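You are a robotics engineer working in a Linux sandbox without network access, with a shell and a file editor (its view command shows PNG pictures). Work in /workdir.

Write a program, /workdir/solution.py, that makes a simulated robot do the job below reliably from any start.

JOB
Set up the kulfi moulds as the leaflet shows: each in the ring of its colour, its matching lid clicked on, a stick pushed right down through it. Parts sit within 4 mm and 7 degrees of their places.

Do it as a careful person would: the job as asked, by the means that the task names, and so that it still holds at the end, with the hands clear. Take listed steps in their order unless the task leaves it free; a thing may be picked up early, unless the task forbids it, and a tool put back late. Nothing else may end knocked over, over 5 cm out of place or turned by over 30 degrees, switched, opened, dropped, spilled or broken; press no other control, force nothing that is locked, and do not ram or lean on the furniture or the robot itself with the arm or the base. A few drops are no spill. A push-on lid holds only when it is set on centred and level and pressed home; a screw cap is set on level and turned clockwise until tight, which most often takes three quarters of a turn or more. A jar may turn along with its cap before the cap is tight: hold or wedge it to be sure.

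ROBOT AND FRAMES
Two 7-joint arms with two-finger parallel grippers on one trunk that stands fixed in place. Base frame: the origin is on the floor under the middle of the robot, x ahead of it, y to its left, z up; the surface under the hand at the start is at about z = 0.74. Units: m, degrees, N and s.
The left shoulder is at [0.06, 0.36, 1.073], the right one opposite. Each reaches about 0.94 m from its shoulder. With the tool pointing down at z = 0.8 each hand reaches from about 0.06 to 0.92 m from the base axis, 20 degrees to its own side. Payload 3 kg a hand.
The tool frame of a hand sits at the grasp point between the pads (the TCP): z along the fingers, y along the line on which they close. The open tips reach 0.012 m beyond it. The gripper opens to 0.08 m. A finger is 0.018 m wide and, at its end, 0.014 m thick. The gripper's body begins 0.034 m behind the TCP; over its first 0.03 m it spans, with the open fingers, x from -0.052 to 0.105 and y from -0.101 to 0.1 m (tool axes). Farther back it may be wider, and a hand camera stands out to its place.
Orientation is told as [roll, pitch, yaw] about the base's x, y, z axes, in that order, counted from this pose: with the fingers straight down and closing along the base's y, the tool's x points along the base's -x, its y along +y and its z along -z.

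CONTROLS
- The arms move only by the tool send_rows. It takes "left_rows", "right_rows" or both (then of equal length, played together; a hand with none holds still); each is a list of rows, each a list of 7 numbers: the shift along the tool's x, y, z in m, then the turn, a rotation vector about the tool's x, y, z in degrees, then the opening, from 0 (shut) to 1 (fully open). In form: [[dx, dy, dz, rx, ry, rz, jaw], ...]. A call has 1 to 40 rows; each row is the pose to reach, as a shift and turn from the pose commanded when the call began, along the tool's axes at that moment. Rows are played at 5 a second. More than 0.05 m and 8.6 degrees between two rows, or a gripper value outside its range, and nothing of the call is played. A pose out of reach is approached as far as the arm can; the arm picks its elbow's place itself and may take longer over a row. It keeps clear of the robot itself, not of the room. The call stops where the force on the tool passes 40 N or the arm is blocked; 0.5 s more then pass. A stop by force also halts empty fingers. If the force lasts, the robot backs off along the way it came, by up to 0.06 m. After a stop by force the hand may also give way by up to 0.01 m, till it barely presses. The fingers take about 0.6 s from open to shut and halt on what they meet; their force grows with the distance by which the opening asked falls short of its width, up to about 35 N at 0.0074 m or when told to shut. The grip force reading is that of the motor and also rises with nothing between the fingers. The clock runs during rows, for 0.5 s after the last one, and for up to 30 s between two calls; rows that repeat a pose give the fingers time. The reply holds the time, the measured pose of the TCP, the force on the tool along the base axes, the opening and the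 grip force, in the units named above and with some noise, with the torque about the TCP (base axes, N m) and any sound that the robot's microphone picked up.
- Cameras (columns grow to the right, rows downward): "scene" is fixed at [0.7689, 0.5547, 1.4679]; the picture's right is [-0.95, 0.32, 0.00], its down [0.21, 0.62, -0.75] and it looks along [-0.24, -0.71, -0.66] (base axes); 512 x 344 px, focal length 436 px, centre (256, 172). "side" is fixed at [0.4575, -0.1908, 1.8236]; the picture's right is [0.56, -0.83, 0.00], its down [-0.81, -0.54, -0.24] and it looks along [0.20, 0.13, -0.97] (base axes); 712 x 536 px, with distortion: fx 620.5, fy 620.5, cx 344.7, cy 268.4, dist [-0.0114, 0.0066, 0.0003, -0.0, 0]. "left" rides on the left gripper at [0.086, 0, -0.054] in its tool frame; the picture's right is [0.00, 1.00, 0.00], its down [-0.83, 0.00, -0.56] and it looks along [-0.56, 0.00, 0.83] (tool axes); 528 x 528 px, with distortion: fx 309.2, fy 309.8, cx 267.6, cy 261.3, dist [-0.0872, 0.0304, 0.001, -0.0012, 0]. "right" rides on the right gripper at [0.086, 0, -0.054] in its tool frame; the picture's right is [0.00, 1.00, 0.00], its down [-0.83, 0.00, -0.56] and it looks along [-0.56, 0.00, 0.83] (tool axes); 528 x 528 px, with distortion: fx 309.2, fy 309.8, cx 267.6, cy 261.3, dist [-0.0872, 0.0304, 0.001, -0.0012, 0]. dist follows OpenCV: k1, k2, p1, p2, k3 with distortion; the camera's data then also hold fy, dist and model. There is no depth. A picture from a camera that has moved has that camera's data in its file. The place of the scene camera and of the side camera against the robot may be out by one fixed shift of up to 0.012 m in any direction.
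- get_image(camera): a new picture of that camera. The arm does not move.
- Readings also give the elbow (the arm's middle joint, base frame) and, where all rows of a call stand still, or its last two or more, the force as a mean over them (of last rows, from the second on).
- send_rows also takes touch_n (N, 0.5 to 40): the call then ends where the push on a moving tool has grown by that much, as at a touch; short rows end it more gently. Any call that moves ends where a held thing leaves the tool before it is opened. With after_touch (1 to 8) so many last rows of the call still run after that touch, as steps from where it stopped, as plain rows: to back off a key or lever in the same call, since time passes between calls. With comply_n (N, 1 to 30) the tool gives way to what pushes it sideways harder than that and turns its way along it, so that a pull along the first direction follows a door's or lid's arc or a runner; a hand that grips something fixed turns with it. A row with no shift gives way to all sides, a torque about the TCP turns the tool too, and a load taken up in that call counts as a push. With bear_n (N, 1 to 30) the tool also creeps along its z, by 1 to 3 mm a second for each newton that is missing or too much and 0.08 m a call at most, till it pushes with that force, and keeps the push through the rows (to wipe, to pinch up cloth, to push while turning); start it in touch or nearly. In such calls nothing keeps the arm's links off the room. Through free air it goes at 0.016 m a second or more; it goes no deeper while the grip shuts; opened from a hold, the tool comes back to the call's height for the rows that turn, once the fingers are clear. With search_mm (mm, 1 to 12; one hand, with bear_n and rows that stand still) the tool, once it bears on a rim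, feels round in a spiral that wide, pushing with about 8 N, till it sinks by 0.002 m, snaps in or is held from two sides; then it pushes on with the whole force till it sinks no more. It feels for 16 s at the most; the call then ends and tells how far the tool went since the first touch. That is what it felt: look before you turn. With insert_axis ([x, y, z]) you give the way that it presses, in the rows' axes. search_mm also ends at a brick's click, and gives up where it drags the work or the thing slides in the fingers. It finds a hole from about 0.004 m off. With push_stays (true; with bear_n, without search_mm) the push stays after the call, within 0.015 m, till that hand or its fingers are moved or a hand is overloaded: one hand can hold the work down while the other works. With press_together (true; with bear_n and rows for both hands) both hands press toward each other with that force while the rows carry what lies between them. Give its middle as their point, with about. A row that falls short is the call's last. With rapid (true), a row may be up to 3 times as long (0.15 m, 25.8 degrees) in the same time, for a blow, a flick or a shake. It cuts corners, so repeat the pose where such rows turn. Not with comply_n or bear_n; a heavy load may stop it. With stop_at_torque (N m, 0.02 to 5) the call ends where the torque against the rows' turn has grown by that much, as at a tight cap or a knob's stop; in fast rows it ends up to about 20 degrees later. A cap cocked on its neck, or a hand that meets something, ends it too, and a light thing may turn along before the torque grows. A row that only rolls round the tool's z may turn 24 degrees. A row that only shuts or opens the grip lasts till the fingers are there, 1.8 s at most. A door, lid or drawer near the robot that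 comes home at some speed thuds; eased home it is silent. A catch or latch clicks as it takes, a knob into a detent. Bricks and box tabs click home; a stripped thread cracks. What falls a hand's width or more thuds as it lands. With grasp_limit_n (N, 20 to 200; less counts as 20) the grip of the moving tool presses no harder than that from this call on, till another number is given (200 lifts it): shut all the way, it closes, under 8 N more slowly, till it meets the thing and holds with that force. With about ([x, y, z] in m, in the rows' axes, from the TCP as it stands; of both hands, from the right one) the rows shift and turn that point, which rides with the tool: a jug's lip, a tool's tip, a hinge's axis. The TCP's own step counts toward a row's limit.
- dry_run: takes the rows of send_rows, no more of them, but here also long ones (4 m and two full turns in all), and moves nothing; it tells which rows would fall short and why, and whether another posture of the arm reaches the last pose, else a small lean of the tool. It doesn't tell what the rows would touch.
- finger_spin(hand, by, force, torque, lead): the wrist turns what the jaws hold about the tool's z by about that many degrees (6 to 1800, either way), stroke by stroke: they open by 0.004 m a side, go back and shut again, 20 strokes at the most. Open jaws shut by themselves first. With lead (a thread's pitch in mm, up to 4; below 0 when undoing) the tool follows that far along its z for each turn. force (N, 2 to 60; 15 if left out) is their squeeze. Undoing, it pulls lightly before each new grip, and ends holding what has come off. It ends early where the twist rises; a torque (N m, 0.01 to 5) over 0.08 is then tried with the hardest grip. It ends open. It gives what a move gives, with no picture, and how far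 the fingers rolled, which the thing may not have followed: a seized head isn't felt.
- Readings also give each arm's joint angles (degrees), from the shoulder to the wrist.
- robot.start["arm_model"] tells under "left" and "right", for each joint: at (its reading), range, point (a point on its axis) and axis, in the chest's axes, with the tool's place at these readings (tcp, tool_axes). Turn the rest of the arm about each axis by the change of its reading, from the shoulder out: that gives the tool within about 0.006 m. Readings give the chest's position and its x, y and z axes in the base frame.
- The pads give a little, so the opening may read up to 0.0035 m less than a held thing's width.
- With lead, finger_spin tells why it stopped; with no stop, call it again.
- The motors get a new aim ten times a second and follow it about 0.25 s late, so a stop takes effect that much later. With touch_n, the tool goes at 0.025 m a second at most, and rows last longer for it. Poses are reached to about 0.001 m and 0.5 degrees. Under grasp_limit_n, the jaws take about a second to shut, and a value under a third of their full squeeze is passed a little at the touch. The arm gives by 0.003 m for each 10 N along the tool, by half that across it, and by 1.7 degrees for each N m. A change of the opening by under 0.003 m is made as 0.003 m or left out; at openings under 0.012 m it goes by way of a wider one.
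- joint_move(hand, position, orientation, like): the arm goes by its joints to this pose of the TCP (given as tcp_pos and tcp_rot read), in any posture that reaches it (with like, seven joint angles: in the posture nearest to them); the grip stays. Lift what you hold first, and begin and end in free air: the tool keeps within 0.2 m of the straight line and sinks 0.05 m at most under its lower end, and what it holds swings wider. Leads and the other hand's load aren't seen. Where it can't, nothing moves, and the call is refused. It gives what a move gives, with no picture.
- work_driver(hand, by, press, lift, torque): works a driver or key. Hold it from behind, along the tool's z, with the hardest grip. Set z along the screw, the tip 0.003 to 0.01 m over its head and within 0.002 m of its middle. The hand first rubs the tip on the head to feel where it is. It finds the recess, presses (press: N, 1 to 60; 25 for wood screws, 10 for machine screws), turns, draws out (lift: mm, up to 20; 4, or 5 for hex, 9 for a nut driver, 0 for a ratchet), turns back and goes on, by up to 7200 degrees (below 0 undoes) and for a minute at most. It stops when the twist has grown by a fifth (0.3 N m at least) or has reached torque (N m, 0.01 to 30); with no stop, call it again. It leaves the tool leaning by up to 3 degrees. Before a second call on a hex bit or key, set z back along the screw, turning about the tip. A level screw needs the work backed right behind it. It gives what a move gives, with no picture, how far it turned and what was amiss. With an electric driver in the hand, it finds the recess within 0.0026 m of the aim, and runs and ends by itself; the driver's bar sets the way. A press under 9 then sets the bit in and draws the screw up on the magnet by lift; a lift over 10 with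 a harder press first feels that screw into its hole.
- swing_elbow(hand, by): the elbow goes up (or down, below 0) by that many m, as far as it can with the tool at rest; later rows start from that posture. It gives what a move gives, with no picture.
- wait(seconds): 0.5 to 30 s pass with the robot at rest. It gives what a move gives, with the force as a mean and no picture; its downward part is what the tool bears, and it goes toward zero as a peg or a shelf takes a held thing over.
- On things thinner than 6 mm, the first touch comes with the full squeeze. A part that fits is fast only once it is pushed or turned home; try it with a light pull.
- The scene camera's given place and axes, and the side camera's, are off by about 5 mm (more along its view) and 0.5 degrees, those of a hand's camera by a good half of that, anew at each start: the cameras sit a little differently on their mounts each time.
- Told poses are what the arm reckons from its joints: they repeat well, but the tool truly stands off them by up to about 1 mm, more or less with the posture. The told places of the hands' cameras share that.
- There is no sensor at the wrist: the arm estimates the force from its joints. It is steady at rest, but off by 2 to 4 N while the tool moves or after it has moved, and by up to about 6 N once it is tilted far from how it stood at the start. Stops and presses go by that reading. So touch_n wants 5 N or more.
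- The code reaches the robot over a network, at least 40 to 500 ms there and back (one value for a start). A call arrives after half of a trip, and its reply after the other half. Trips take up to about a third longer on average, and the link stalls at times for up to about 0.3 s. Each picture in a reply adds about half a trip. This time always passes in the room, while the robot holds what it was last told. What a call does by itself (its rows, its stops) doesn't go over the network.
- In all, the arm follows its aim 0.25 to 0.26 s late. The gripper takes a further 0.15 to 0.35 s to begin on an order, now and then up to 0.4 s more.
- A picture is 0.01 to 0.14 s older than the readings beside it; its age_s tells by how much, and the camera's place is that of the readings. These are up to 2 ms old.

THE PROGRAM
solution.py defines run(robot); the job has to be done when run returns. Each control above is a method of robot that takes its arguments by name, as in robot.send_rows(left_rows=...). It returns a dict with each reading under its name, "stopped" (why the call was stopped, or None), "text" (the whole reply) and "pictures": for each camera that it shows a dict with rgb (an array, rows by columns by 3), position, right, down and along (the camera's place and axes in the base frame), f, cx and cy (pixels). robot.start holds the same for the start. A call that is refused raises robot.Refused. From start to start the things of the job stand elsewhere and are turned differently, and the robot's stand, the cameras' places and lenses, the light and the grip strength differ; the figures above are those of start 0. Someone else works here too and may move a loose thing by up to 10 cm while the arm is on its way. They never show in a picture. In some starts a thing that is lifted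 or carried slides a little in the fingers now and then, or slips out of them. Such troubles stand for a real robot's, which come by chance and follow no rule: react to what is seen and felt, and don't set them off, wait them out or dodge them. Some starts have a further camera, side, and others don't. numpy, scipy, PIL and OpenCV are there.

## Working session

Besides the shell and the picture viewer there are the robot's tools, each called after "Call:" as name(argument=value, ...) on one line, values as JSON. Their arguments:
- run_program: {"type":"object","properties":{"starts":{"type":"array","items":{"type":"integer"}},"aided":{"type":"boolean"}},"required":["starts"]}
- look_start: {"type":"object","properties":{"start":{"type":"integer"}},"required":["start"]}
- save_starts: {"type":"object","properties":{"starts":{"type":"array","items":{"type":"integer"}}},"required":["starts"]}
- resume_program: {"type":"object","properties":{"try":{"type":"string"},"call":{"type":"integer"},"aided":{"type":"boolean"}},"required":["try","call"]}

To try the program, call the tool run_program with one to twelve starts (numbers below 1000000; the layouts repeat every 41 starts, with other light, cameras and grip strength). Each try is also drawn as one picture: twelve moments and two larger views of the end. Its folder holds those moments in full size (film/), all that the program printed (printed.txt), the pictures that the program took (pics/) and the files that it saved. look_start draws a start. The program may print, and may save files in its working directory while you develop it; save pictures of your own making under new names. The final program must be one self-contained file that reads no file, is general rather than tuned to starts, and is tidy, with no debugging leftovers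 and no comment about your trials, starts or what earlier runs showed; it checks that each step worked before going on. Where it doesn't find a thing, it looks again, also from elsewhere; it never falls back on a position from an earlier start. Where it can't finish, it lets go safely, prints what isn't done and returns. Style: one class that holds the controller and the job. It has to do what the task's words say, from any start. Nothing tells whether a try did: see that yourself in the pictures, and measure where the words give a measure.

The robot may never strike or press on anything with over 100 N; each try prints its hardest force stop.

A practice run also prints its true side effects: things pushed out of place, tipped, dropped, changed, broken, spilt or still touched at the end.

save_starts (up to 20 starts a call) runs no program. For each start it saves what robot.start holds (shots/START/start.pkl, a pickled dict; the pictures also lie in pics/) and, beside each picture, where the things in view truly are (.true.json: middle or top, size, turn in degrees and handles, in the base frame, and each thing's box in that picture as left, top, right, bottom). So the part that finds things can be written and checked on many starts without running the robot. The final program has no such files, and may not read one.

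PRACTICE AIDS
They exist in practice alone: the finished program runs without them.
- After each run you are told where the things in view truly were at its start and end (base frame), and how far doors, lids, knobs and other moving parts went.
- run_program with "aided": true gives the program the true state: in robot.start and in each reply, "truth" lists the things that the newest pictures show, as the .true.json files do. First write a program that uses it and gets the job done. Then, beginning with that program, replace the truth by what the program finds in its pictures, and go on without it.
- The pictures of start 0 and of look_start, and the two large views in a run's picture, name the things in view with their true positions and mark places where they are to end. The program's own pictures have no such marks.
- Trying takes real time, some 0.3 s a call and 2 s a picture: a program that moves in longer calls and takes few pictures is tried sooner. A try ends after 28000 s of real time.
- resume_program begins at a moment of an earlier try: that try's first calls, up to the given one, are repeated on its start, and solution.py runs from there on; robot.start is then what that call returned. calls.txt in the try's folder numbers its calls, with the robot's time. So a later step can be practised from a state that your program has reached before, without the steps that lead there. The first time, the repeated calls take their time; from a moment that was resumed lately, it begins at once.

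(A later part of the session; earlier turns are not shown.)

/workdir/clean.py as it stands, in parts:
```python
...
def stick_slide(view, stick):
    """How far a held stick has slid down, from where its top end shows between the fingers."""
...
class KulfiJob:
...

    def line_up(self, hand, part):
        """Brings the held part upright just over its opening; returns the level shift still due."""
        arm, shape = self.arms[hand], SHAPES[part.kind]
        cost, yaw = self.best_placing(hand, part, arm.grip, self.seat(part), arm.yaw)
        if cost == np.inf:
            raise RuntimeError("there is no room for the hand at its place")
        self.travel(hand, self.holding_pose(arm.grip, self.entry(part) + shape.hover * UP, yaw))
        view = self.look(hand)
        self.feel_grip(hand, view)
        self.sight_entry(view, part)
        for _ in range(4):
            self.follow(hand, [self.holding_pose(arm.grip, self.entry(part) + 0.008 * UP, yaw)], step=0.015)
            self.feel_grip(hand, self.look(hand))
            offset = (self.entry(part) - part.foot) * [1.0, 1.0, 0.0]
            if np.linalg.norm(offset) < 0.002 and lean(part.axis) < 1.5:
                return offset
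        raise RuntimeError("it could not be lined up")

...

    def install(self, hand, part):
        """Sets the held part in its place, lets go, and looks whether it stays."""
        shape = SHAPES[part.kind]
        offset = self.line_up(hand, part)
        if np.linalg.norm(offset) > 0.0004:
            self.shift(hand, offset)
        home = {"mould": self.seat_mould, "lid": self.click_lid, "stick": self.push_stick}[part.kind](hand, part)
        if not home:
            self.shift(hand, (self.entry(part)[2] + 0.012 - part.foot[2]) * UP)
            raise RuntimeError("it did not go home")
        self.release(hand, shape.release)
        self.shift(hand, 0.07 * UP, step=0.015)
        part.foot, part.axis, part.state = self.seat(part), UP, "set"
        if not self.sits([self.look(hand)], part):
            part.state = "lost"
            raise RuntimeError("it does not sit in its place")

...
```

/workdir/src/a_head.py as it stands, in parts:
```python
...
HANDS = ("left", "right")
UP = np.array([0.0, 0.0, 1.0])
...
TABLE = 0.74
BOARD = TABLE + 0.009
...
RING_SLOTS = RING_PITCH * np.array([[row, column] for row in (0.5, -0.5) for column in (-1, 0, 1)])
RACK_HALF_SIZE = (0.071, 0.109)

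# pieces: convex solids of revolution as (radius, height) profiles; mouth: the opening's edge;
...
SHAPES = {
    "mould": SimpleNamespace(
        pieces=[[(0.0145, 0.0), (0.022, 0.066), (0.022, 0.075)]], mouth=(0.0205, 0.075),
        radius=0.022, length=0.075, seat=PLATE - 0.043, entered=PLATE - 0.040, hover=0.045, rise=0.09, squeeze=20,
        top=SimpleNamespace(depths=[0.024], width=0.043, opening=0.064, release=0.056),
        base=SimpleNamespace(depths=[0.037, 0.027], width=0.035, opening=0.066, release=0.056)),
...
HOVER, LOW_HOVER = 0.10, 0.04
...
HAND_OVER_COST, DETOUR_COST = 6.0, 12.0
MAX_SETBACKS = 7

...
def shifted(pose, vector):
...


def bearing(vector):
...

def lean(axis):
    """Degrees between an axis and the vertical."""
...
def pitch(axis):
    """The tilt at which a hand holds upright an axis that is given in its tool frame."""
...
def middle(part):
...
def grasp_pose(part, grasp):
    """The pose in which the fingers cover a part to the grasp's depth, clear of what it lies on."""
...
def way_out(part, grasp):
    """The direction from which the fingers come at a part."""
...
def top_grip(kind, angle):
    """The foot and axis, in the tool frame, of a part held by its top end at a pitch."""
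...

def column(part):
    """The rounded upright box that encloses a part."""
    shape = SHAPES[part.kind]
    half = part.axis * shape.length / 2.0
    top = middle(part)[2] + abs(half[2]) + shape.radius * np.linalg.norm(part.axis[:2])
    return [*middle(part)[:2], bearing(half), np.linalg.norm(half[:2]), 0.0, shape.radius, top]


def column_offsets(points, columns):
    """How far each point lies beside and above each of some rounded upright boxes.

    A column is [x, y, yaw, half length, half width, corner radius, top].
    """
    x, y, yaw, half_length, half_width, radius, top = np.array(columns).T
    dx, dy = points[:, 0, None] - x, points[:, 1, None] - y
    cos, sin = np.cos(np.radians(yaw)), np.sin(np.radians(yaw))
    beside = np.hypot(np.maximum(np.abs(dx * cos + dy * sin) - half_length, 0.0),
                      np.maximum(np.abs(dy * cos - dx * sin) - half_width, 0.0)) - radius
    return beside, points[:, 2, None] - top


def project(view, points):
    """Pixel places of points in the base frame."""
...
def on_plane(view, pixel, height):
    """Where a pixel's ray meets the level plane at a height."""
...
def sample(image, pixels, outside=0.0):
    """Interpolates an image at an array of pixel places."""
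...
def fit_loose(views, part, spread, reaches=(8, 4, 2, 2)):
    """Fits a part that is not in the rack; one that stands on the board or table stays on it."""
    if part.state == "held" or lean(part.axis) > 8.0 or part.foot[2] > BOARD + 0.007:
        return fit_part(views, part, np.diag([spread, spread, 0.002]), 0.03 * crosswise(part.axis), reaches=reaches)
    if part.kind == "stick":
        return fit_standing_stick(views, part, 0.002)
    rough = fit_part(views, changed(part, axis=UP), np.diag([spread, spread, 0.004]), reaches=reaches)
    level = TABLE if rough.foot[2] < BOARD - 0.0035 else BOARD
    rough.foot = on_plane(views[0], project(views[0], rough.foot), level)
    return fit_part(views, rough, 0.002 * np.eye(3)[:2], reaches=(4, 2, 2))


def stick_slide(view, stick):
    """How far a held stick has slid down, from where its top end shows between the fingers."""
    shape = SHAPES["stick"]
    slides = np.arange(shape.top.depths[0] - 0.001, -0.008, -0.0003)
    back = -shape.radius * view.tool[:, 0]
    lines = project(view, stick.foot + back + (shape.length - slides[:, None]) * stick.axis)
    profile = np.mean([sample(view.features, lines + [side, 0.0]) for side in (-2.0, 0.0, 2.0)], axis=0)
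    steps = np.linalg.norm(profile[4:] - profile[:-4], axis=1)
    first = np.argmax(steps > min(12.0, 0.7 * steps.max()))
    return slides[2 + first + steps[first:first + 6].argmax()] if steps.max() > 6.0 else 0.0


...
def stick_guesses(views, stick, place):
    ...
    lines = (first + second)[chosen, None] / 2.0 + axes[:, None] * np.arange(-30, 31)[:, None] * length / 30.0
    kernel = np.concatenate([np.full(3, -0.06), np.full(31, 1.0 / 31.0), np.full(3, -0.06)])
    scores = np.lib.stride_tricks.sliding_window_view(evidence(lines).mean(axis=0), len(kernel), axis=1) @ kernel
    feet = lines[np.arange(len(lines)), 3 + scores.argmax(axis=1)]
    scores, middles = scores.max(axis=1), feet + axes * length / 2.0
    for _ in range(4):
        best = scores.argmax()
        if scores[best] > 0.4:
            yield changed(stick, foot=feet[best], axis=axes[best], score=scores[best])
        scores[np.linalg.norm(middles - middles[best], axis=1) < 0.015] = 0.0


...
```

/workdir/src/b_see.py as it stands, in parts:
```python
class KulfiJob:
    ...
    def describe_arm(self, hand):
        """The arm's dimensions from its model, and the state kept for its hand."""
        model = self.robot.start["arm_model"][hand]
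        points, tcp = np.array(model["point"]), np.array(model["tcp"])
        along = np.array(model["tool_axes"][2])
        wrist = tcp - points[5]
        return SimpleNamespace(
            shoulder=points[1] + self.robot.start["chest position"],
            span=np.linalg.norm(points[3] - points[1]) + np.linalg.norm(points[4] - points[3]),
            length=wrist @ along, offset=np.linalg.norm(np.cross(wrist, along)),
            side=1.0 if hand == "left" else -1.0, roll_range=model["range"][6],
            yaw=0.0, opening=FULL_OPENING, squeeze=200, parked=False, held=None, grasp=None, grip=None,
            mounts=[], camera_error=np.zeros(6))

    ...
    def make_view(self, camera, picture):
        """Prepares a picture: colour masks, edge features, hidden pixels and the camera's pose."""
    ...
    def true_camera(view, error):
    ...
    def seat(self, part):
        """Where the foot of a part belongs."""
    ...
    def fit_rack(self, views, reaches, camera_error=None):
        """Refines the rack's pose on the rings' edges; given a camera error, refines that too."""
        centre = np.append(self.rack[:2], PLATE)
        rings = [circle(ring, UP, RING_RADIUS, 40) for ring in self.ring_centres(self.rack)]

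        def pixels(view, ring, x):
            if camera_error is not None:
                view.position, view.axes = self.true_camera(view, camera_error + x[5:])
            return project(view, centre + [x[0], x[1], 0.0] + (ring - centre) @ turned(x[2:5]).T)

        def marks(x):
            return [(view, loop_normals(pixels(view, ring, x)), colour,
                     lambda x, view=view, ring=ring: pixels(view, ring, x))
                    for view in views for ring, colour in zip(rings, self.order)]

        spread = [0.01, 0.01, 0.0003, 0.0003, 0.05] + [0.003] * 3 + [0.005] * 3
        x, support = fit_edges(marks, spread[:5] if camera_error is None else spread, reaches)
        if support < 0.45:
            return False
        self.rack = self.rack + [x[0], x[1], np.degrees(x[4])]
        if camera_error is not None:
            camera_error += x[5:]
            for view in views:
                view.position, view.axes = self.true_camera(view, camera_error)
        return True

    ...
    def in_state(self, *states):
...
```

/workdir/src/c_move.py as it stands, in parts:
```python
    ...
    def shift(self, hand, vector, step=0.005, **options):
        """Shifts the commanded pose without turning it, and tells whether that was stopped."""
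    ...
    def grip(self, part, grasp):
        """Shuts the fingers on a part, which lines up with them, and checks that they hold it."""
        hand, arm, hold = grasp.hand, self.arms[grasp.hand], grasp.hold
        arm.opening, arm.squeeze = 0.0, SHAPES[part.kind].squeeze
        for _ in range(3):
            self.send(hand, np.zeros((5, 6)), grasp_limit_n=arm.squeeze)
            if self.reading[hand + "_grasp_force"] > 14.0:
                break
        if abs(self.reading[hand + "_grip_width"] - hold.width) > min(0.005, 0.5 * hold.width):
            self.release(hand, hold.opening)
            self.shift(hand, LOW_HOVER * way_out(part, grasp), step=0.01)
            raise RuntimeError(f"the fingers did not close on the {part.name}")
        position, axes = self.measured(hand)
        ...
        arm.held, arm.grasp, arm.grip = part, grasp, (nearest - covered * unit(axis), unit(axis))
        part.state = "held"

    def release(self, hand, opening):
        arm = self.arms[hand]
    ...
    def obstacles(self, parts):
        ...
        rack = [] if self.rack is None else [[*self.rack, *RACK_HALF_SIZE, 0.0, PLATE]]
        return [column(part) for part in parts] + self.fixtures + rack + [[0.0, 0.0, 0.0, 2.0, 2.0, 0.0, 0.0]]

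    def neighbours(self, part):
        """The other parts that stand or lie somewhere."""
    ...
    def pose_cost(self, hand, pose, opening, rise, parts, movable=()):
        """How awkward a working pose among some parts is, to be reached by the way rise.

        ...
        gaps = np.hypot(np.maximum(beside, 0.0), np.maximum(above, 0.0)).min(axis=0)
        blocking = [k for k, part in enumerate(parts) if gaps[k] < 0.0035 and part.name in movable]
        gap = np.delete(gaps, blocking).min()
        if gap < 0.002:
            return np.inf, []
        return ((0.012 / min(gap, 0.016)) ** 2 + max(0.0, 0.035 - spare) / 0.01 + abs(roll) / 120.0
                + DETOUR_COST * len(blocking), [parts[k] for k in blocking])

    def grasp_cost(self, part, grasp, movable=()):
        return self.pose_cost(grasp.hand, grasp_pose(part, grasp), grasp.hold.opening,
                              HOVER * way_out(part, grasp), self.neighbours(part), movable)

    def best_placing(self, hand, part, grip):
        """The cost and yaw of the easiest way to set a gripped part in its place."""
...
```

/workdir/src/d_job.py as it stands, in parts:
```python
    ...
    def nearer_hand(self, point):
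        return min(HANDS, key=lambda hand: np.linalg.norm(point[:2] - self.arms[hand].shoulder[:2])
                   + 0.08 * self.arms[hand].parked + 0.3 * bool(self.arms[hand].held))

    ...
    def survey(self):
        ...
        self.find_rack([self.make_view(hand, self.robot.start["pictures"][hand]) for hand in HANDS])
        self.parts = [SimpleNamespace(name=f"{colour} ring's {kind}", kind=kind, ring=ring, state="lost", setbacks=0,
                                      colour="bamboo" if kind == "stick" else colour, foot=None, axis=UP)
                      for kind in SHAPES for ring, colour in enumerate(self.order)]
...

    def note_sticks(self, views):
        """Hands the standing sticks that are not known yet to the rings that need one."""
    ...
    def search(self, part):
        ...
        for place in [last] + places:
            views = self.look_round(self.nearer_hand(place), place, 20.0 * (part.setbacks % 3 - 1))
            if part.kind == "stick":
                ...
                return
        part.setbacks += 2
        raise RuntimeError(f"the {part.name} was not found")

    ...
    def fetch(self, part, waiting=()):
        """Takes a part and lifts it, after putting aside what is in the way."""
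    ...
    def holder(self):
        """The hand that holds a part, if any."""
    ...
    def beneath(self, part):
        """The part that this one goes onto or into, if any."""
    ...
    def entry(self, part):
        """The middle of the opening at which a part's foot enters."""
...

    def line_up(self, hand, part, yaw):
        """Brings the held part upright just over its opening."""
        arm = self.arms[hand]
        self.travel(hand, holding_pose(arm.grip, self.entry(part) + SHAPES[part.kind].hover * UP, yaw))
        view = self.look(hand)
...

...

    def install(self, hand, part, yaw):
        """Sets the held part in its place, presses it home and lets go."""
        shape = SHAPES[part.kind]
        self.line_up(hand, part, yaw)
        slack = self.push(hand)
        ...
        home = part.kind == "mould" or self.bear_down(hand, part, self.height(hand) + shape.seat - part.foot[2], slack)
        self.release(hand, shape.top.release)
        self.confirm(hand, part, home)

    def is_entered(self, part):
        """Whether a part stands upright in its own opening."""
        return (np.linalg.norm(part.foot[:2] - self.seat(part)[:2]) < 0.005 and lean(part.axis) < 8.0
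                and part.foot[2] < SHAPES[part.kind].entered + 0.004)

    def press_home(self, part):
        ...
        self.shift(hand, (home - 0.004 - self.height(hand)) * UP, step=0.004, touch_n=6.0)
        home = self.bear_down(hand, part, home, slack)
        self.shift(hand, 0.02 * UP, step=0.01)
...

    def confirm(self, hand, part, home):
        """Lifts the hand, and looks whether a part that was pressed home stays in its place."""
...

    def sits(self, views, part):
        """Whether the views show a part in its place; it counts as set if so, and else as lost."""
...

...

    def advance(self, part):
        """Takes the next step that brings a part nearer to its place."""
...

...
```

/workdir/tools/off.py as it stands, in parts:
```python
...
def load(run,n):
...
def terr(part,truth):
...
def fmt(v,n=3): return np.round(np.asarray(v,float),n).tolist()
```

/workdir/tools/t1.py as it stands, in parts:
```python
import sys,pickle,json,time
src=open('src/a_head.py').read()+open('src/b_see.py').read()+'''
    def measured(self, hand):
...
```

```bash
cd /workdir; python3 - <<'E'
d=open('src/d_job.py').read()
d=d[:d.index('    def advance(self, part):')]+'''    def next_part(self):
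        """The part to see to: a lost one first, and else the next in the leaflet's order."""
        due = [part for part in self.in_state("lost", "loose", "held") if part.steps < MAX_STEPS]
        ready = [part for part in due if not self.beneath(part) or self.beneath(part).state == "set"]
        lost = [part for part in due if part.state == "lost" and not self.holder()]
        return (lost + ready + [None])[0]

    def advance(self, part):
        """Takes the next step that brings a part nearer to its place."""
        hand = self.holder()
        arm = self.arms.get(hand)
        if arm and (arm.held is not part or arm.setbacks > 2):
            self.put_aside()
        elif part.state == "lost":
            self.search(part)
        elif part.state == "loose" and (not self.is_entered(part) or part.jammed):
            self.fetch(part)
        elif part.state == "loose" and part.kind == "mould":
            part.state = "set"
        elif part.state == "loose":
            self.press_home(part)
        elif arm.grasp.hold is SHAPES[part.kind].base and arm.grasp.pitch > 0.0:
            self.hand_over()
        elif arm.grasp.hold is SHAPES[part.kind].top and self.best_placing(hand, part, arm.grip)[0] < np.inf:
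            self.install(hand, part)
        else:
            self.put_aside()

    def attempt(self, action, *arguments):
        """Carries out an action, and tells whether it went without a setback."""
        try:
            action(*arguments)
            return True
        except (RuntimeError, self.robot.Refused) as setback:
            print(f"Setback: {setback}")
            for arm in self.arms.values():
                arm.setbacks += 1
            return False

    def set_up(self):
        """Works through the parts, and again after each inspection that finds something amiss."""
        for _ in range(3):
            while self.next_part():
                part = self.next_part()
                part.steps += 1
                self.attempt(self.advance, part)
            self.attempt(self.put_aside)
            if self.attempt(self.inspect) and not self.next_part():
                return

    def run(self):
        if self.attempt(self.survey) or self.attempt(self.survey):
            self.set_up()
        self.attempt(self.put_aside)
        for hand in HANDS:
            self.attempt(self.park, hand)
        missing = [part.name for part in self.parts if part.state != "set"] if self.parts else ["everything"]
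        print("Not done: " + ", ".join(missing) if missing else "All six moulds are set up.")


def run(robot):
    KulfiJob(robot).run()
'''
d=d.replace('''state="lost", setbacks=0,
                                      colour="bamboo" if kind == "stick" else colour, foot=None, axis=UP)''','''state="lost", steps=0,
                                      colour="bamboo" if kind == "stick" else colour, foot=None, axis=UP, jammed=False)''')
d=d.replace("20.0 * (part.setbacks % 3 - 1))","20.0 * (part.steps % 3 - 1))").replace("        part.setbacks += 2\n","        part.steps += MAX_STEPS // 3\n")
d=d.replace('''        return min(HANDS, key=lambda hand: np.linalg.norm(point[:2] - self.arms[hand].shoulder[:2])
                   + 0.08 * self.arms[hand].parked + 0.3 * bool(self.arms[hand].held))''','''        return self.holder() or min(HANDS, key=lambda hand: np.linalg.norm(point[:2] - self.arms[hand].shoulder[:2])
                                    + 0.08 * self.arms[hand].parked)''')
d=d.replace('''    def line_up(self, hand, part, yaw):
        """Brings the held part upright just over its opening."""
        arm = self.arms[hand]
''','''    def line_up(self, hand, part):
        """Brings the held part upright just over its opening."""
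        arm = self.arms[hand]
        yaw = self.best_placing(hand, part, arm.grip)[1]
''').replace("def install(self, hand, part, yaw):","def install(self, hand, part):").replace("self.line_up(hand, part, yaw)","self.line_up(hand, part)")
d=d.replace('''        self.release(hand, shape.top.release)
        self.confirm(hand, part, home)
''','''        self.release(hand, shape.top.release)
        self.shift(hand, 0.07 * UP, step=0.015)
        if not home:
            raise RuntimeError(f"the {part.name} is not surely home")
        if not self.sits([self.look(hand)], part):
            raise RuntimeError(f"the {part.name} was not seen in its place")
''')
old=d[d.index('        home = self.bear_down(hand, part, home, slack)'):d.index('    def sits(')]
d=d.replace(old,'''        pressed = self.bear_down(hand, part, home, slack)
        self.shift(hand, 0.04 * UP, step=0.01)
        if not pressed:
            part.state, part.jammed = "lost", part.kind == "lid"
            raise RuntimeError(f"the {part.name} did not go home")
        part.foot, part.axis, part.state = self.seat(part), UP, "set"

''')
open('src/d_job.py','w').write(d)

c=open('src/c_move.py').read()
c=c.replace('''        part.state = "held"

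    def release''','''        part.state, part.jammed, arm.setbacks = "held", False, 0

    def release''')
c=c.replace('''        return [column(part) for part in parts] + self.fixtures + rack + [[0.0, 0.0, 0.0, 2.0, 2.0, 0.0, 0.0]]''','''        return [column for part in parts for column in columns(part)] + self.fixtures + rack + [FLOOR]''')
c=c.replace('''        blocking = [k for k, part in enumerate(parts) if gaps[k] < 0.0035 and part.name in movable]
        gap = np.delete(gaps, blocking).min()
        if gap < 0.002:
            return np.inf, []
        return ((0.012 / min(gap, 0.016)) ** 2 + max(0.0, 0.035 - spare) / 0.01 + abs(roll) / 120.0
                + DETOUR_COST * len(blocking), [parts[k] for k in blocking])

    def grasp_cost(self, part, grasp, movable=()):
        return self.pose_cost(grasp.hand, grasp_pose(part, grasp), grasp.hold.opening,
                              HOVER * way_out(part, grasp), self.neighbours(part), movable)
''','''        owners = [part for part in parts for _ in SHAPES[part.kind].pieces]
        blockers = {part.name: part for part, gap in zip(owners, gaps) if gap < 0.0035 and part.name in movable}
        gap = np.delete(gaps, [k for k, part in enumerate(owners) if part.name in blockers]).min()
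        if gap < 0.002:
            return np.inf, []
        return ((0.012 / min(gap, 0.016)) ** 2 + max(0.0, 0.035 - spare) / 0.01 + abs(roll) / 120.0
                + DETOUR_COST * len(blockers), list(blockers.values()))

    def grasp_cost(self, part, grasp, movable=()):
        """The pose cost of a grasp; for a fallen stick, the fingertips may touch what it lies on."""
        pose = shifted(grasp_pose(part, grasp), 0.005 * UP * (grasp.hold is SHAPES["stick"].base))
        return self.pose_cost(grasp.hand, pose, grasp.hold.opening, HOVER * way_out(part, grasp),
                              self.neighbours(part), movable)
''')
open('src/c_move.py','w').write(c)

s=open('src/a_head.py').read()
old=s[s.index('def column(part):'):s.index('def column_offsets')]
s=s.replace(old,'''def columns(part):
    """Rounded upright boxes that enclose a part's pieces."""
    found = []
    for piece in SHAPES[part.kind].pieces:
        radii, heights = np.array(piece).T
        centre, half = part.foot + part.axis * (heights[0] + heights[-1]) / 2.0, part.axis * np.ptp(heights) / 2.0
        top = centre[2] + abs(half[2]) + radii.max() * np.linalg.norm(part.axis[:2])
        found.append([*centre[:2], bearing(half), np.linalg.norm(half[:2]), 0.0, radii.max(), top])
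    return found


''')
s=s.replace('def column_offsets(points, columns):','def column_offsets(points, boxes):').replace('np.array(columns).T','np.array(boxes).T')
s=s.replace('MAX_SETBACKS = 7','MAX_STEPS = 24').replace("RACK_HALF_SIZE = (0.071, 0.109)","RACK_HALF_SIZE = (0.071, 0.109)\nFLOOR = [0.0, 0.0, 0.0, 2.0, 2.0, 0.0, 0.0]")
s=s.replace("part.foot[2] > BOARD + 0.007","part.foot[2] > BOARD + 0.0045")
s=s.replace("axis=axes[best], score=scores[best])","axis=axes[best])")
open('src/a_head.py','w').write(s)
b=open('src/b_see.py').read()
b=b.replace("held=None, grasp=None, grip=None,","held=None, grasp=None, grip=None, setbacks=0,")
b=b.replace('''            camera_error += x[5:]
            for view in views:
                view.position, view.axes = self.true_camera(view, camera_error)
''','''            camera_error += x[5:]
''')
open('src/b_see.py','w').write(b)
E
cat > src/z_debug.py <<'E'


# ======================================================================= development wrapper
import pickle as _pickle, time as _time, traceback as _tb, builtins as _bi
_Base = KulfiJob
_LOG = open("log.txt", "w")
def _log(*a): _bi.print(*a, file=_LOG, flush=True)
def _r(v, n=4): return np.round(np.asarray(v, float), n).tolist()
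_fit_part = fit_part
_last = {}
def fit_part(views, part, *a, **k):
    f = _fit_part(views, part, *a, **k); _last["support"] = f.support; return f
class KulfiJob(_Base):
    _n = 0; _truth = None; _drops = {}; _inject = None
    def t(self): return "%6.1f" % self.reading["time_s"]
    def send(self, hand, rows, **options):
        try:
            return super().send(hand, rows, **options)
        finally:
            r = self.reading
            held = self.arms[hand].held
            _log(self.t(), " send", hand[0], len(rows), _r(self.pose(hand)[:3]), _r(self.pose(hand)[3:], 1), "F", r[hand + "_contact_force"], "w", r[hand + "_grip_width"], r[hand + "_grasp_force"],
                  "q", _r(r[hand + "_joint angles"], 0), ("foot %s" % _r(held.foot)) if held else "", options.get("touch_n", ""), ("STOP " + r["stopped"][:110]) if r["stopped"] else "", ("HEARD " + r["heard"]) if "heard" in r else "")
    def look(self, camera):
        reply = self.robot.get_image(camera=camera)
        self._truth = reply.get("truth")
        self._n += 1
        state = dict(camera=camera, picture=reply["pictures"][camera], truth=self._truth, reading={k: v for k, v in self.reading.items() if k not in ("pictures", "truth")},
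                     job={k: v for k, v in vars(self).items() if k not in ("robot", "reading", "_truth")})
        _pickle.dump(state, open("look_%03d.pkl" % self._n, "wb"))
        _log(self.t(), " look", self._n, camera)
        return self.make_view(camera, reply["pictures"][camera])
    def err(self, part):
        if not self._truth or part.foot is None: return ""
        name = {"mould": part.colour + " mould", "lid": part.colour + " mould lid", "stick": "bamboo stick"}[part.kind]
        c = [t for t in self._truth if t["name"] == name]
        if not c: return "(no truth)"
        t = min(c, key=lambda t: np.linalg.norm(middle(part) - t["centre"]))
        return "err %s true tilt %s" % (_r((middle(part) - t["centre"]) * 1000, 1), t["tilt"])
    def desc(self, p): return "%s %s %s lean %.0f az %.0f %s" % (p.name, p.state, None if p.foot is None else _r(middle(p)), lean(p.axis), bearing(p.axis), self.err(p))
    def measure_rack(self, hand, e=None):
        v = super().measure_rack(hand, e); e = self.arms[hand].camera_error
        _log("RACK", hand, _r(e[:3] * 1000, 2), _r(np.degrees(e[3:]), 2), "rack", _r(self.rack)); return v
    def survey(self):
        try: super().survey()
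        finally:
            for p in self.parts: _log("SURVEY", self.desc(p))
    def plan(self, part, movable):
        t = _time.time(); g = super().plan(part, movable)
        _log("PLAN", part.name, g.hand, "top" if g.hold is SHAPES[part.kind].top else "BASE", "depth", g.depth, "yaw %.0f tilt %.0f pitch %.0f" % (g.yaw, g.tilt, g.pitch), "rev" if g.reverse else "", [b.name for b in g.blockers] or "", "%.1fs" % (_time.time() - t)); return g
    def sight(self, hand, part):
        before = {p.name: (p.state, p.foot) for p in self.parts}
        try: ok = None; ok = super().sight(hand, part)
        finally: _log("SIGHT", ok, "support %.2f" % _last.get("support", -1), self.desc(part))
        for p in self.parts:
            s, f = before[p.name]
            if s != p.state or (f is not None and np.linalg.norm(f - p.foot) > 0.006):
                _log("  CHANGED", s, None if f is None else _r(f), "->", self.desc(p))
        return ok
    def search(self, part):
        t = _time.time()
        try: super().search(part)
        finally: _log("SEARCHED", self.desc(part), "%.0fs" % (_time.time() - t))
    def feel_grip(self, hand, view, near):
        arm = self.arms[hand]; g = arm.grip
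        try: super().feel_grip(hand, view, near)
        finally:
            _log("GRIP", arm.held.name, "support %.2f" % _last["support"], "dfoot", _r((arm.grip[0] - g[0]) * 1000, 1), "dpitch %.1f" % (pitch(arm.grip[1]) - pitch(g[1])), "lean %.1f" % lean(arm.held.axis), self.err(arm.held))
    def sight_entry(self, view, part):
        e = self.entry(part); ok = super().sight_entry(view, part); b = self.beneath(part)
        _log("ENTRY", part.name, ok, _r(self.entry(part)), "moved", _r((self.entry(part) - e) * 1000, 1), ("support %.2f " % _last["support"] + self.err(b)) if b else ""); return ok
    def sits(self, views, part):
        ok = super().sits(views, part)
        _log("SITS", part.name, ok, "support %.2f" % _last["support"], _r((part.foot - self.seat(part)) * 1000, 1), "lean %.1f" % lean(part.axis), self.err(part)); return ok
    def bear_down(self, hand, part, home, slack):
        ok = super().bear_down(hand, part, home, slack); _log("BORE", part.name, ok, "home %.4f" % home); return ok
    def put_aside(self):
        if self.holder(): _log("ASIDE", self.arms[self.holder()].held.name)
        super().put_aside()
    def hand_over(self):
        _log("HANDOVER"); super().hand_over()
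    def press_home(self, part):
        _log("PRESS_HOME", self.desc(part)); super().press_home(part)
    def attempt(self, action, *arguments):
        def logged(*a):
            try: action(*a)
            except (RuntimeError, self.robot.Refused) as e:
                _log(self.t(), "SETBACK", e); raise
            except Exception:
                _log("CRASH", _tb.format_exc()); raise
        return super().attempt(logged, *arguments)
    def run(self):
        t = _time.time(); super().run(); _log(self.t(), "END", [p.name for p in self.parts if p.state != "set"], "%.0fs real" % (_time.time() - t))
E
cat > tools/build.sh <<'E'
#!/bin/bash
cd /workdir
cat src/a_head.py src/b_see.py src/c_move.py src/d_job.py > clean.py
if [ "$1" = clean ]; then cp clean.py solution.py; else cat clean.py src/z_debug.py $1 > solution.py; fi
python3 -m pyflakes clean.py 2>/dev/null; python3 -c "import ast;ast.parse(open('solution.py').read())"; wc -l clean.py
E
tools/build.sh
cat > tools/tplan.py <<'E'
import sys,pickle,json,time
exec(open('clean.py').read())
L=pickle.load(open('tools/layouts.pkl','rb'))
order=['green','yellow','red','purple','pink','blue']
def setup(s):
    st=pickle.load(open(f'shots/{s}/start.pkl','rb')); job=KulfiJob(SimpleNamespace(start=st)); l=L[s]
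    job.rack=l['rack']; job.order=order
    S=sorted(l['sticks'].tolist(),key=lambda p:p[1])
    job.parts=[SimpleNamespace(name=f"{c} ring's {k}",kind=k,ring=r,colour='bamboo' if k=='stick' else c,state='lost',foot=None,axis=UP) for k in SHAPES for r,c in enumerate(order)]
    for p in job.parts:
        if p.kind!='stick':
            xy=l['parts'][f'{p.colour} {p.kind}']
            if xy is not None and (p.kind=='mould' or xy[1]<job.rack[1]-0.13): p.foot=np.r_[xy,BOARD]; p.state='loose'
    job.spot_standing_sticks=lambda v:[SimpleNamespace(kind='stick',foot=np.r_[xy,BOARD],axis=UP,support=1) for xy in S]
    job.note_sticks([]); return job
if __name__=='__main__':
  for s in range(0,40,int(sys.argv[1])):
    job=setup(s)
    line=f'{s} '; t=time.time()
    for p in job.parts:
        if p.state=='loose':
            try:
                g=job.plan(p,[o.name for o in job.neighbours(p) if o.state=='loose' and o.kind!='stick'])
                c,y=job.best_placing(g.hand,p,top_grip(p.kind,g.pitch))
                line+='%s%d/%d/%d(%.0f)%s '%(g.hand[0],g.yaw,y,g.tilt,c+job.grasp_cost(p,g)[0],'BLOCK' if g.blockers else '')
                for k in HANDS: job.arms[k].parked=k!=g.hand
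                job.arms[g.hand].yaw=y
            except RuntimeError: line+='NONE '
        p.foot=job.seat(p); p.state='set'
        if p.ring==5: line+='| '
    print(line,'%.0fs'%(time.time()-t),flush=True)
E
python3 tools/tplan.py 1 > /tmp/plan.txt; head -4 /tmp/plan.txt; grep -cE "NONE|BLOCK|inf" /tmp/plan.txt;  grep -E "NONE|BLOCK|inf" /tmp/plan.txt | head -5; grep -oE "\([0-9]+\)" /tmp/plan.txt | sort | uniq -c
```

```text
1548 clean.py
0 r30/10/7(4) r30/40/0(3) l-50/-40/28(5) r70/20/0(3) r40/40/0(3) l-20/-40/14(3) | r0/10/0(1) r-40/40/0(2) r-10/40/0(1) r-10/20/0(1) r0/30/14(1) r40/40/0(2) | r40/10/0(2) r40/10/0(2) r40/20/7(2) r40/20/7(2) r40/20/7(2) r40/20/14(1) |  6s
1 l0/-30/0(3) l-20/-40/0(3) l-20/-40/0(3) l-10/-40/0(3) l0/-40/0(3) l-10/-40/0(3) | r50/30/0(2) r30/40/0(1) r20/40/0(1) r10/40/0(1) r10/40/0(1) r40/40/0(1) | r40/30/0(2) r40/30/7(1) r40/40/7(2) l-40/-40/0(2) l-40/-30/0(2) l-20/-30/0(1) |  5s
2 l-10/-40/7(3) l-30/-40/0(3) l-40/-40/0(3) l-30/-40/0(3) l-20/-40/0(3) l-20/-40/0(3) | r80/10/0(2) r0/40/0(1) r0/40/0(1) r0/20/0(1) r40/40/0(2) | r40/20/0(2) r40/20/0(2) r40/30/0(2) r40/20/0(2) r40/20/0(2) r-10/30/7(2) |  5s
3 l-10/-40/0(3) l-30/-40/0(3) l0/-40/0(3) l-60/-40/0(3) l-10/-40/0(3) l-10/-40/0(3) | r80/20/0(2) r20/40/0(4) r0/40/0(1) r0/30/0(1) r0/40/0(1) r70/40/0(2) | r40/20/0(2) r40/20/0(2) r40/30/0(2) r40/30/7(2) r40/30/7(1) l-20/-40/0(2) |  5s
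0
    189 (1)
    259 (2)
    234 (3)
     21 (4)
      5 (5)
      1 (6)
      1 (9)
```

```bash
cd /workdir; wc -l src/*.py; grep -E "^def |^    def " clean.py | sed 's/(.*//' | sort | uniq -d; python3 tools/t_loc.py | sed "s/'//g" | cut -c1-330; python3 - <<'E'
exec(open('/workdir/tools/off.py').read())
SHAPES['stick'].top.depths=[0.024]
for run,ns in (('007_start2',[72,73,74,78,79,84,85]),('007_start3',[78]),('007_start4',[73,74,78,79,83,84])):
    for n in ns:
        job,v=load(run,n); p=job.in_state('held')[0]
        print(run[-1],n,'slide %.1f'%(1000*stick_slide(v,p)),'err z',fmt(terr(p,v.truth)[2],1),end=' | ')
    print()
E
```

```text
  608 src/a_head.py
  272 src/b_see.py
  253 src/c_move.py
  415 src/d_job.py
   93 src/z_debug.py
 1641 total
006_start0 15.6s [grem [-0.0, 1.3, 0.5], yelm [-0.5, 0.9, 0.5], redm [0.9, 0.9, 0.5], purm [-0.2, 1.0, 0.5], pinm [-1.0, 1.0, 0.5], blum [0.6, 1.4, 0.5], grel LOST, yell LOST, redl LOST, purl LOST, pinl LOST, blul [-0.5, -0.9, 0.7]]
007_start1 14.1s [grem [1.4, 2.5, 0.5], yelm [0.6, 1.7, 0.5], redm [1.0, 1.4, 0.5], purm [0.6, 1.6, 0.5], pinm [0.1, 2.3, 0.5], blum [2.0, 2.0, 0.5], grel [0.9, -0.1, 0.7], yell LOST, redl LOST, purl LOST, pinl LOST, blul [0.5, -0.2, 0.7]]
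007_start2 14.3s [grem [0.1, 0.6, 0.5], yelm [0.1, 0.0, 0.5], redm [0.5, -0.1, 0.5], purm [0.2, 1.4, 0.5], pinm [-0.3, 0.0, 0.5], blum [0.7, -0.3, 0.5], grel [0.1, -1.7, 0.7], yell LOST, redl LOST, purl LOST, pinl LOST, blul [-0.9, -1.9, 0.7]]
007_start3 13.3s [grem [0.3, 1.8, 0.5], yelm [-0.1, 2.1, 0.5], redm [0.8, 1.2, 0.5], purm [0.4, 1.1, 0.5], pinm [0.3, 0.7, 0.5], blum [1.5, 1.3, 0.5], grel [0.7, -0.8, 0.7], yell [1.2, -0.6, 0.7], redl LOST, purl LOST, pinl LOST, blul [-0.1, -1.0, 0.7]]
007_start4 13.0s [grem [0.5, 1.0, 0.5], yelm [0.5, -0.1, 0.5], redm [0.8, 0.1, 0.5], purm [0.0, 0.3, 0.5], pinm [-0.0, 0.2, 0.5], blum [0.8, 0.9, 0.5], grel [1.0, -1.7, 0.7], yell LOST, redl [0.3, -1.3, 0.7], purl LOST, pinl LOST, blul [0.2, -1.3, 0.7]]
2 72 slide -0.1 err z -0.4 | 2 73 slide 0.8 err z 0.1 | 2 74 slide 0.5 err z 0.6 | 2 78 slide -0.4 err z 0.3 | 2 79 slide -0.1 err z 0.4 | 2 84 slide 5.6 err z 6.0 | 2 85 slide 4.7 err z 5.7 | 
3 78 slide 21.5 err z 21.7 | 
4 73 slide 0.2 err z -0.3 | 4 74 slide 1.1 err z 1.2 | 4 78 slide -0.4 err z 0.5 | 4 79 slide 0.5 err z 0.8 | 4 83 slide 8.0 err z -0.3 | 4 84 slide 0.5 err z 1.2 | 
```

```bash
cd /workdir; python3 - <<'E'
s=open('src/a_head.py').read()
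s=s.replace('''    level = TABLE if rough.foot[2] < BOARD - 0.0035 else BOARD
    rough.foot = on_plane(views[0], project(views[0], rough.foot), level)
''','''    sight = rough.foot - np.mean([view.position for view in views], axis=0)
    rough.foot = rough.foot + sight / sight[2] * ((TABLE if rough.foot[2] < BOARD - 0.0035 else BOARD) - rough.foot[2])
''')
s=s.replace('''    steps = np.linalg.norm(profile[4:] - profile[:-4], axis=1)
    first = np.argmax(steps > min(12.0, 0.7 * steps.max()))
    return slides[2 + first + steps[first:first + 6].argmax()] if steps.max() > 6.0 else 0.0
''','''    steps = np.linalg.norm(profile[4:] - profile[:-4], axis=1)[:-3] * (1.0 - 0.65 * sample(view.masks["bamboo"], lines[7:]))
    first = np.argmax(steps > min(12.0, 0.7 * steps.max()))
    return slides[2 + first + steps[first:first + 6].argmax()] if steps.max() > 6.0 else 0.0
''')
open('src/a_head.py','w').write(s)
E
tools/build.sh; python3 tools/t_loc.py | sed "s/'//g" | cut -c1-330; python3 - <<'E'
exec(open('/workdir/tools/off.py').read())
SHAPES['stick'].top.depths=[0.024]
for run,ns in (('007_start2',[72,73,74,78,79,84,85]),('007_start3',[78]),('007_start4',[73,74,78,79,83,84])):
    for n in ns:
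        job,v=load(run,n); p=job.in_state('held')[0]
        print(run[-1],n,'slide %.1f'%(1000*stick_slide(v,p)),'err z',fmt(terr(p,v.truth)[2],1),end=' | ')
    print()
E
```

```text
1548 clean.py
006_start0 11.2s [grem [-0.0, 1.3, 0.5], yelm [-0.4, 0.9, 0.5], redm [0.9, 0.9, 0.5], purm [-0.2, 0.9, 0.5], pinm [-1.1, 0.9, 0.5], blum [0.6, 1.4, 0.5], grel [0.1, -1.0, 0.7], yell [0.5, -0.7, 0.7], redl [-0.6, -0.8, 0.7], purl ?, pinl ?, blul [-0.5, -0.9, 0.7]]
007_start1 10.4s [grem [1.4, 2.5, 0.5], yelm [0.6, 1.7, 0.5], redm [1.0, 1.4, 0.5], purm [0.6, 1.6, 0.5], pinm [0.2, 2.1, 0.5], blum [2.0, 2.0, 0.5], grel [0.9, -0.2, 0.7], yell [-0.4, -1.1, 0.7], redl [-0.1, -0.1, 0.7], purl ?, pinl ?, blul [0.5, -0.2, 0.7]]
007_start2 11.1s [grem [0.1, 0.6, 0.5], yelm [-0.0, -0.2, 0.5], redm [0.4, -0.3, 0.5], purm [-0.1, -0.1, 0.5], pinm [-0.2, -0.0, 0.5], blum [0.6, -0.3, 0.5], grel [0.1, -1.7, 0.7], yell [0.9, -0.3, 0.7], redl [-0.6, -1.9, 0.7], purl ?, pinl ?, blul [-0.9, -1.9, 0.7]]
007_start3 11.3s [grem [0.3, 1.8, 0.5], yelm [-0.0, 2.0, 0.5], redm [0.8, 1.2, 0.5], purm [0.4, 1.0, 0.5], pinm [0.3, 0.7, 0.5], blum [1.5, 1.3, 0.5], grel [0.8, -0.8, 0.7], yell [1.2, -0.6, 0.7], redl [-0.1, -1.1, 0.7], purl ?, pinl ?, blul [-0.1, -1.0, 0.7]]
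007_start4 10.7s [grem [0.6, 0.9, 0.5], yelm [0.5, -0.1, 0.5], redm [0.8, 0.1, 0.5], purm [0.0, 0.3, 0.5], pinm [-0.0, 0.2, 0.5], blum [0.8, 0.8, 0.5], grel [1.0, -1.7, 0.7], yell [1.7, -1.0, 0.7], redl [0.3, -1.3, 0.7], purl ?, pinl ?, blul [0.2, -1.3, 0.7]]
2 72 slide -0.4 err z -0.4 | 2 73 slide 0.2 err z 0.1 | 2 74 slide 0.2 err z 0.6 | 2 78 slide -0.4 err z 0.3 | 2 79 slide -0.1 err z 0.4 | 2 84 slide 5.6 err z 6.0 | 2 85 slide 4.7 err z 5.7 | 
3 78 slide 21.5 err z 21.7 | 
4 73 slide 0.2 err z -0.3 | 4 74 slide 1.1 err z 1.2 | 4 78 slide -0.4 err z 0.5 | 4 79 slide 0.5 err z 0.8 | 4 83 slide -0.7 err z -0.3 | 4 84 slide 0.5 err z 1.2 | 
```

Call:
run_program(starts=[0,3], aided=true)

```text
start 0: the program ran to its end; ended at 736 s after 412 calls; force stops 0; side effects: none; picture: runs/009_start0/film.png
truly, at the start (base frame, m): red mould middle [0.843, 0.001, 0.786], turned 79.0 degrees; bamboo stick middle [0.816, -0.06, 0.811], turned -90.0 degrees; yellow mould middle [0.616, 0.03, 0.786], turned -90.0 degrees; bamboo stick middle [0.816, -0.1, 0.811], turned -90.0 degrees; green mould middle [0.741, 0.068, 0.786], turned -20.0 degrees; bamboo stick middle [0.816, -0.14, 0.811], turned -90.0 degrees; blue mould middle [0.833, 0.107, 0.786], turned 21.0 degrees; bamboo stick middle [0.816, -0.18, 0.811], turned -90.0 degrees; pink mould middle [0.572, 0.163, 0.786], turned -26.0 degrees; bamboo stick middle [0.816, -0.22, 0.811], turned -90.0 degrees; purple mould middle [0.696, -0.012, 0.786], turned -76.0 degrees; bamboo stick middle [0.816, -0.26, 0.811], turned -90.0 degrees; red mould lid middle [0.607, -0.423, 0.761], turned -147.0 degrees; yellow mould lid middle [0.796, -0.35, 0.761], turned -90.0 degrees; green mould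 lid middle [0.696, -0.397, 0.761], turned -75.0 degrees; blue mould lid middle [0.616, -0.35, 0.761], turned -90.0 degrees
truly, at the end (base frame, m): red mould middle [0.701, -0.091, 0.792], turned 90.0 degrees; bamboo stick middle [0.633, -0.092, 0.82], turned -101.0 degrees; yellow mould middle [0.701, -0.159, 0.792], turned -80.0 degrees; bamboo stick middle [0.633, -0.16, 0.82], turned -112.0 degrees; green mould middle [0.701, -0.227, 0.792], turned -38.0 degrees; bamboo stick middle [0.633, -0.227, 0.82], turned -112.0 degrees; blue mould middle [0.633, -0.092, 0.792], turned 1.0 degrees; bamboo stick middle [0.701, -0.091, 0.82], turned -102.0 degrees; pink mould middle [0.633, -0.16, 0.792], turned -27.0 degrees; bamboo stick middle [0.701, -0.159, 0.82], turned -112.0 degrees; purple mould middle [0.633, -0.227, 0.792], turned -127.0 degrees; bamboo stick middle [0.701, -0.227, 0.82], turned -122.0 degrees; red mould lid middle [0.701, -0.091, 0.834], turned -98.0 degrees; yellow mould lid middle [0.701, -0.159, 0.834], turned -91.0 degrees; green mould lid middle [0.701, -0.227, 0.834], turned -64.0 degrees; blue mould lid middle [0.633, -0.092, 0.834], turned -91.0 degrees
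All six moulds are set up.

start 3: the program ran to its end; ended at 677 s after 414 calls; force stops 0; side effects: none; picture: runs/009_start3/film.png
truly, at the start (base frame, m): red mould middle [0.714, 0.092, 0.786], turned 176.0 degrees; bamboo stick middle [0.765, 0.04, 0.812], turned -90.0 degrees; yellow mould middle [0.53, 0.125, 0.786], turned 46.0 degrees; bamboo stick middle [0.765, 0.0, 0.812], turned -90.0 degrees; green mould middle [0.674, 0.251, 0.786], turned -50.0 degrees; bamboo stick middle [0.765, -0.04, 0.812], turned -90.0 degrees; blue mould middle [0.82, 0.238, 0.786], turned 119.0 degrees; bamboo stick middle [0.765, -0.08, 0.812], turned -90.0 degrees; pink mould middle [0.571, 0.261, 0.786], turned -10.0 degrees; bamboo stick middle [0.765, -0.12, 0.812], turned -90.0 degrees; purple mould middle [0.645, 0.1, 0.786], turned 29.0 degrees; bamboo stick middle [0.765, -0.16, 0.812], turned -90.0 degrees; red mould lid middle [0.589, -0.369, 0.761], turned 88.0 degrees; yellow mould lid middle [0.742, -0.202, 0.761], turned 95.0 degrees; green mould lid middle [0.665, -0.225, 0.761], turned 18.0 degrees; blue mould lid middle [0.562, -0.223, 0.761], turned 141.0 degrees
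truly, at the end (base frame, m): red mould middle [0.651, 0.009, 0.792], turned 136.0 degrees; bamboo stick middle [0.583, 0.008, 0.82], turned -102.0 degrees; yellow mould middle [0.651, -0.059, 0.792], turned 34.0 degrees; bamboo stick middle [0.583, -0.059, 0.82], turned -103.0 degrees; green mould middle [0.65, -0.128, 0.792], turned -82.0 degrees; bamboo stick middle [0.582, -0.128, 0.82], turned -103.0 degrees; blue mould middle [0.583, 0.008, 0.792], turned 89.0 degrees; bamboo stick middle [0.651, 0.009, 0.82], turned -103.0 degrees; pink mould middle [0.583, -0.059, 0.792], turned -45.0 degrees; bamboo stick middle [0.651, -0.059, 0.82], turned -103.0 degrees; purple mould middle [0.583, -0.128, 0.792], turned 40.0 degrees; bamboo stick middle [0.65, -0.128, 0.82], turned -112.0 degrees; red mould lid middle [0.651, 0.009, 0.834], turned 128.0 degrees; yellow mould lid middle [0.651, -0.059, 0.834], turned 109.0 degrees; green mould lid middle [0.65, -0.128, 0.834], turned -37.0 degrees; blue mould lid middle [0.583, 0.008, 0.834], turned 127.0 degrees
All six moulds are set up.
```

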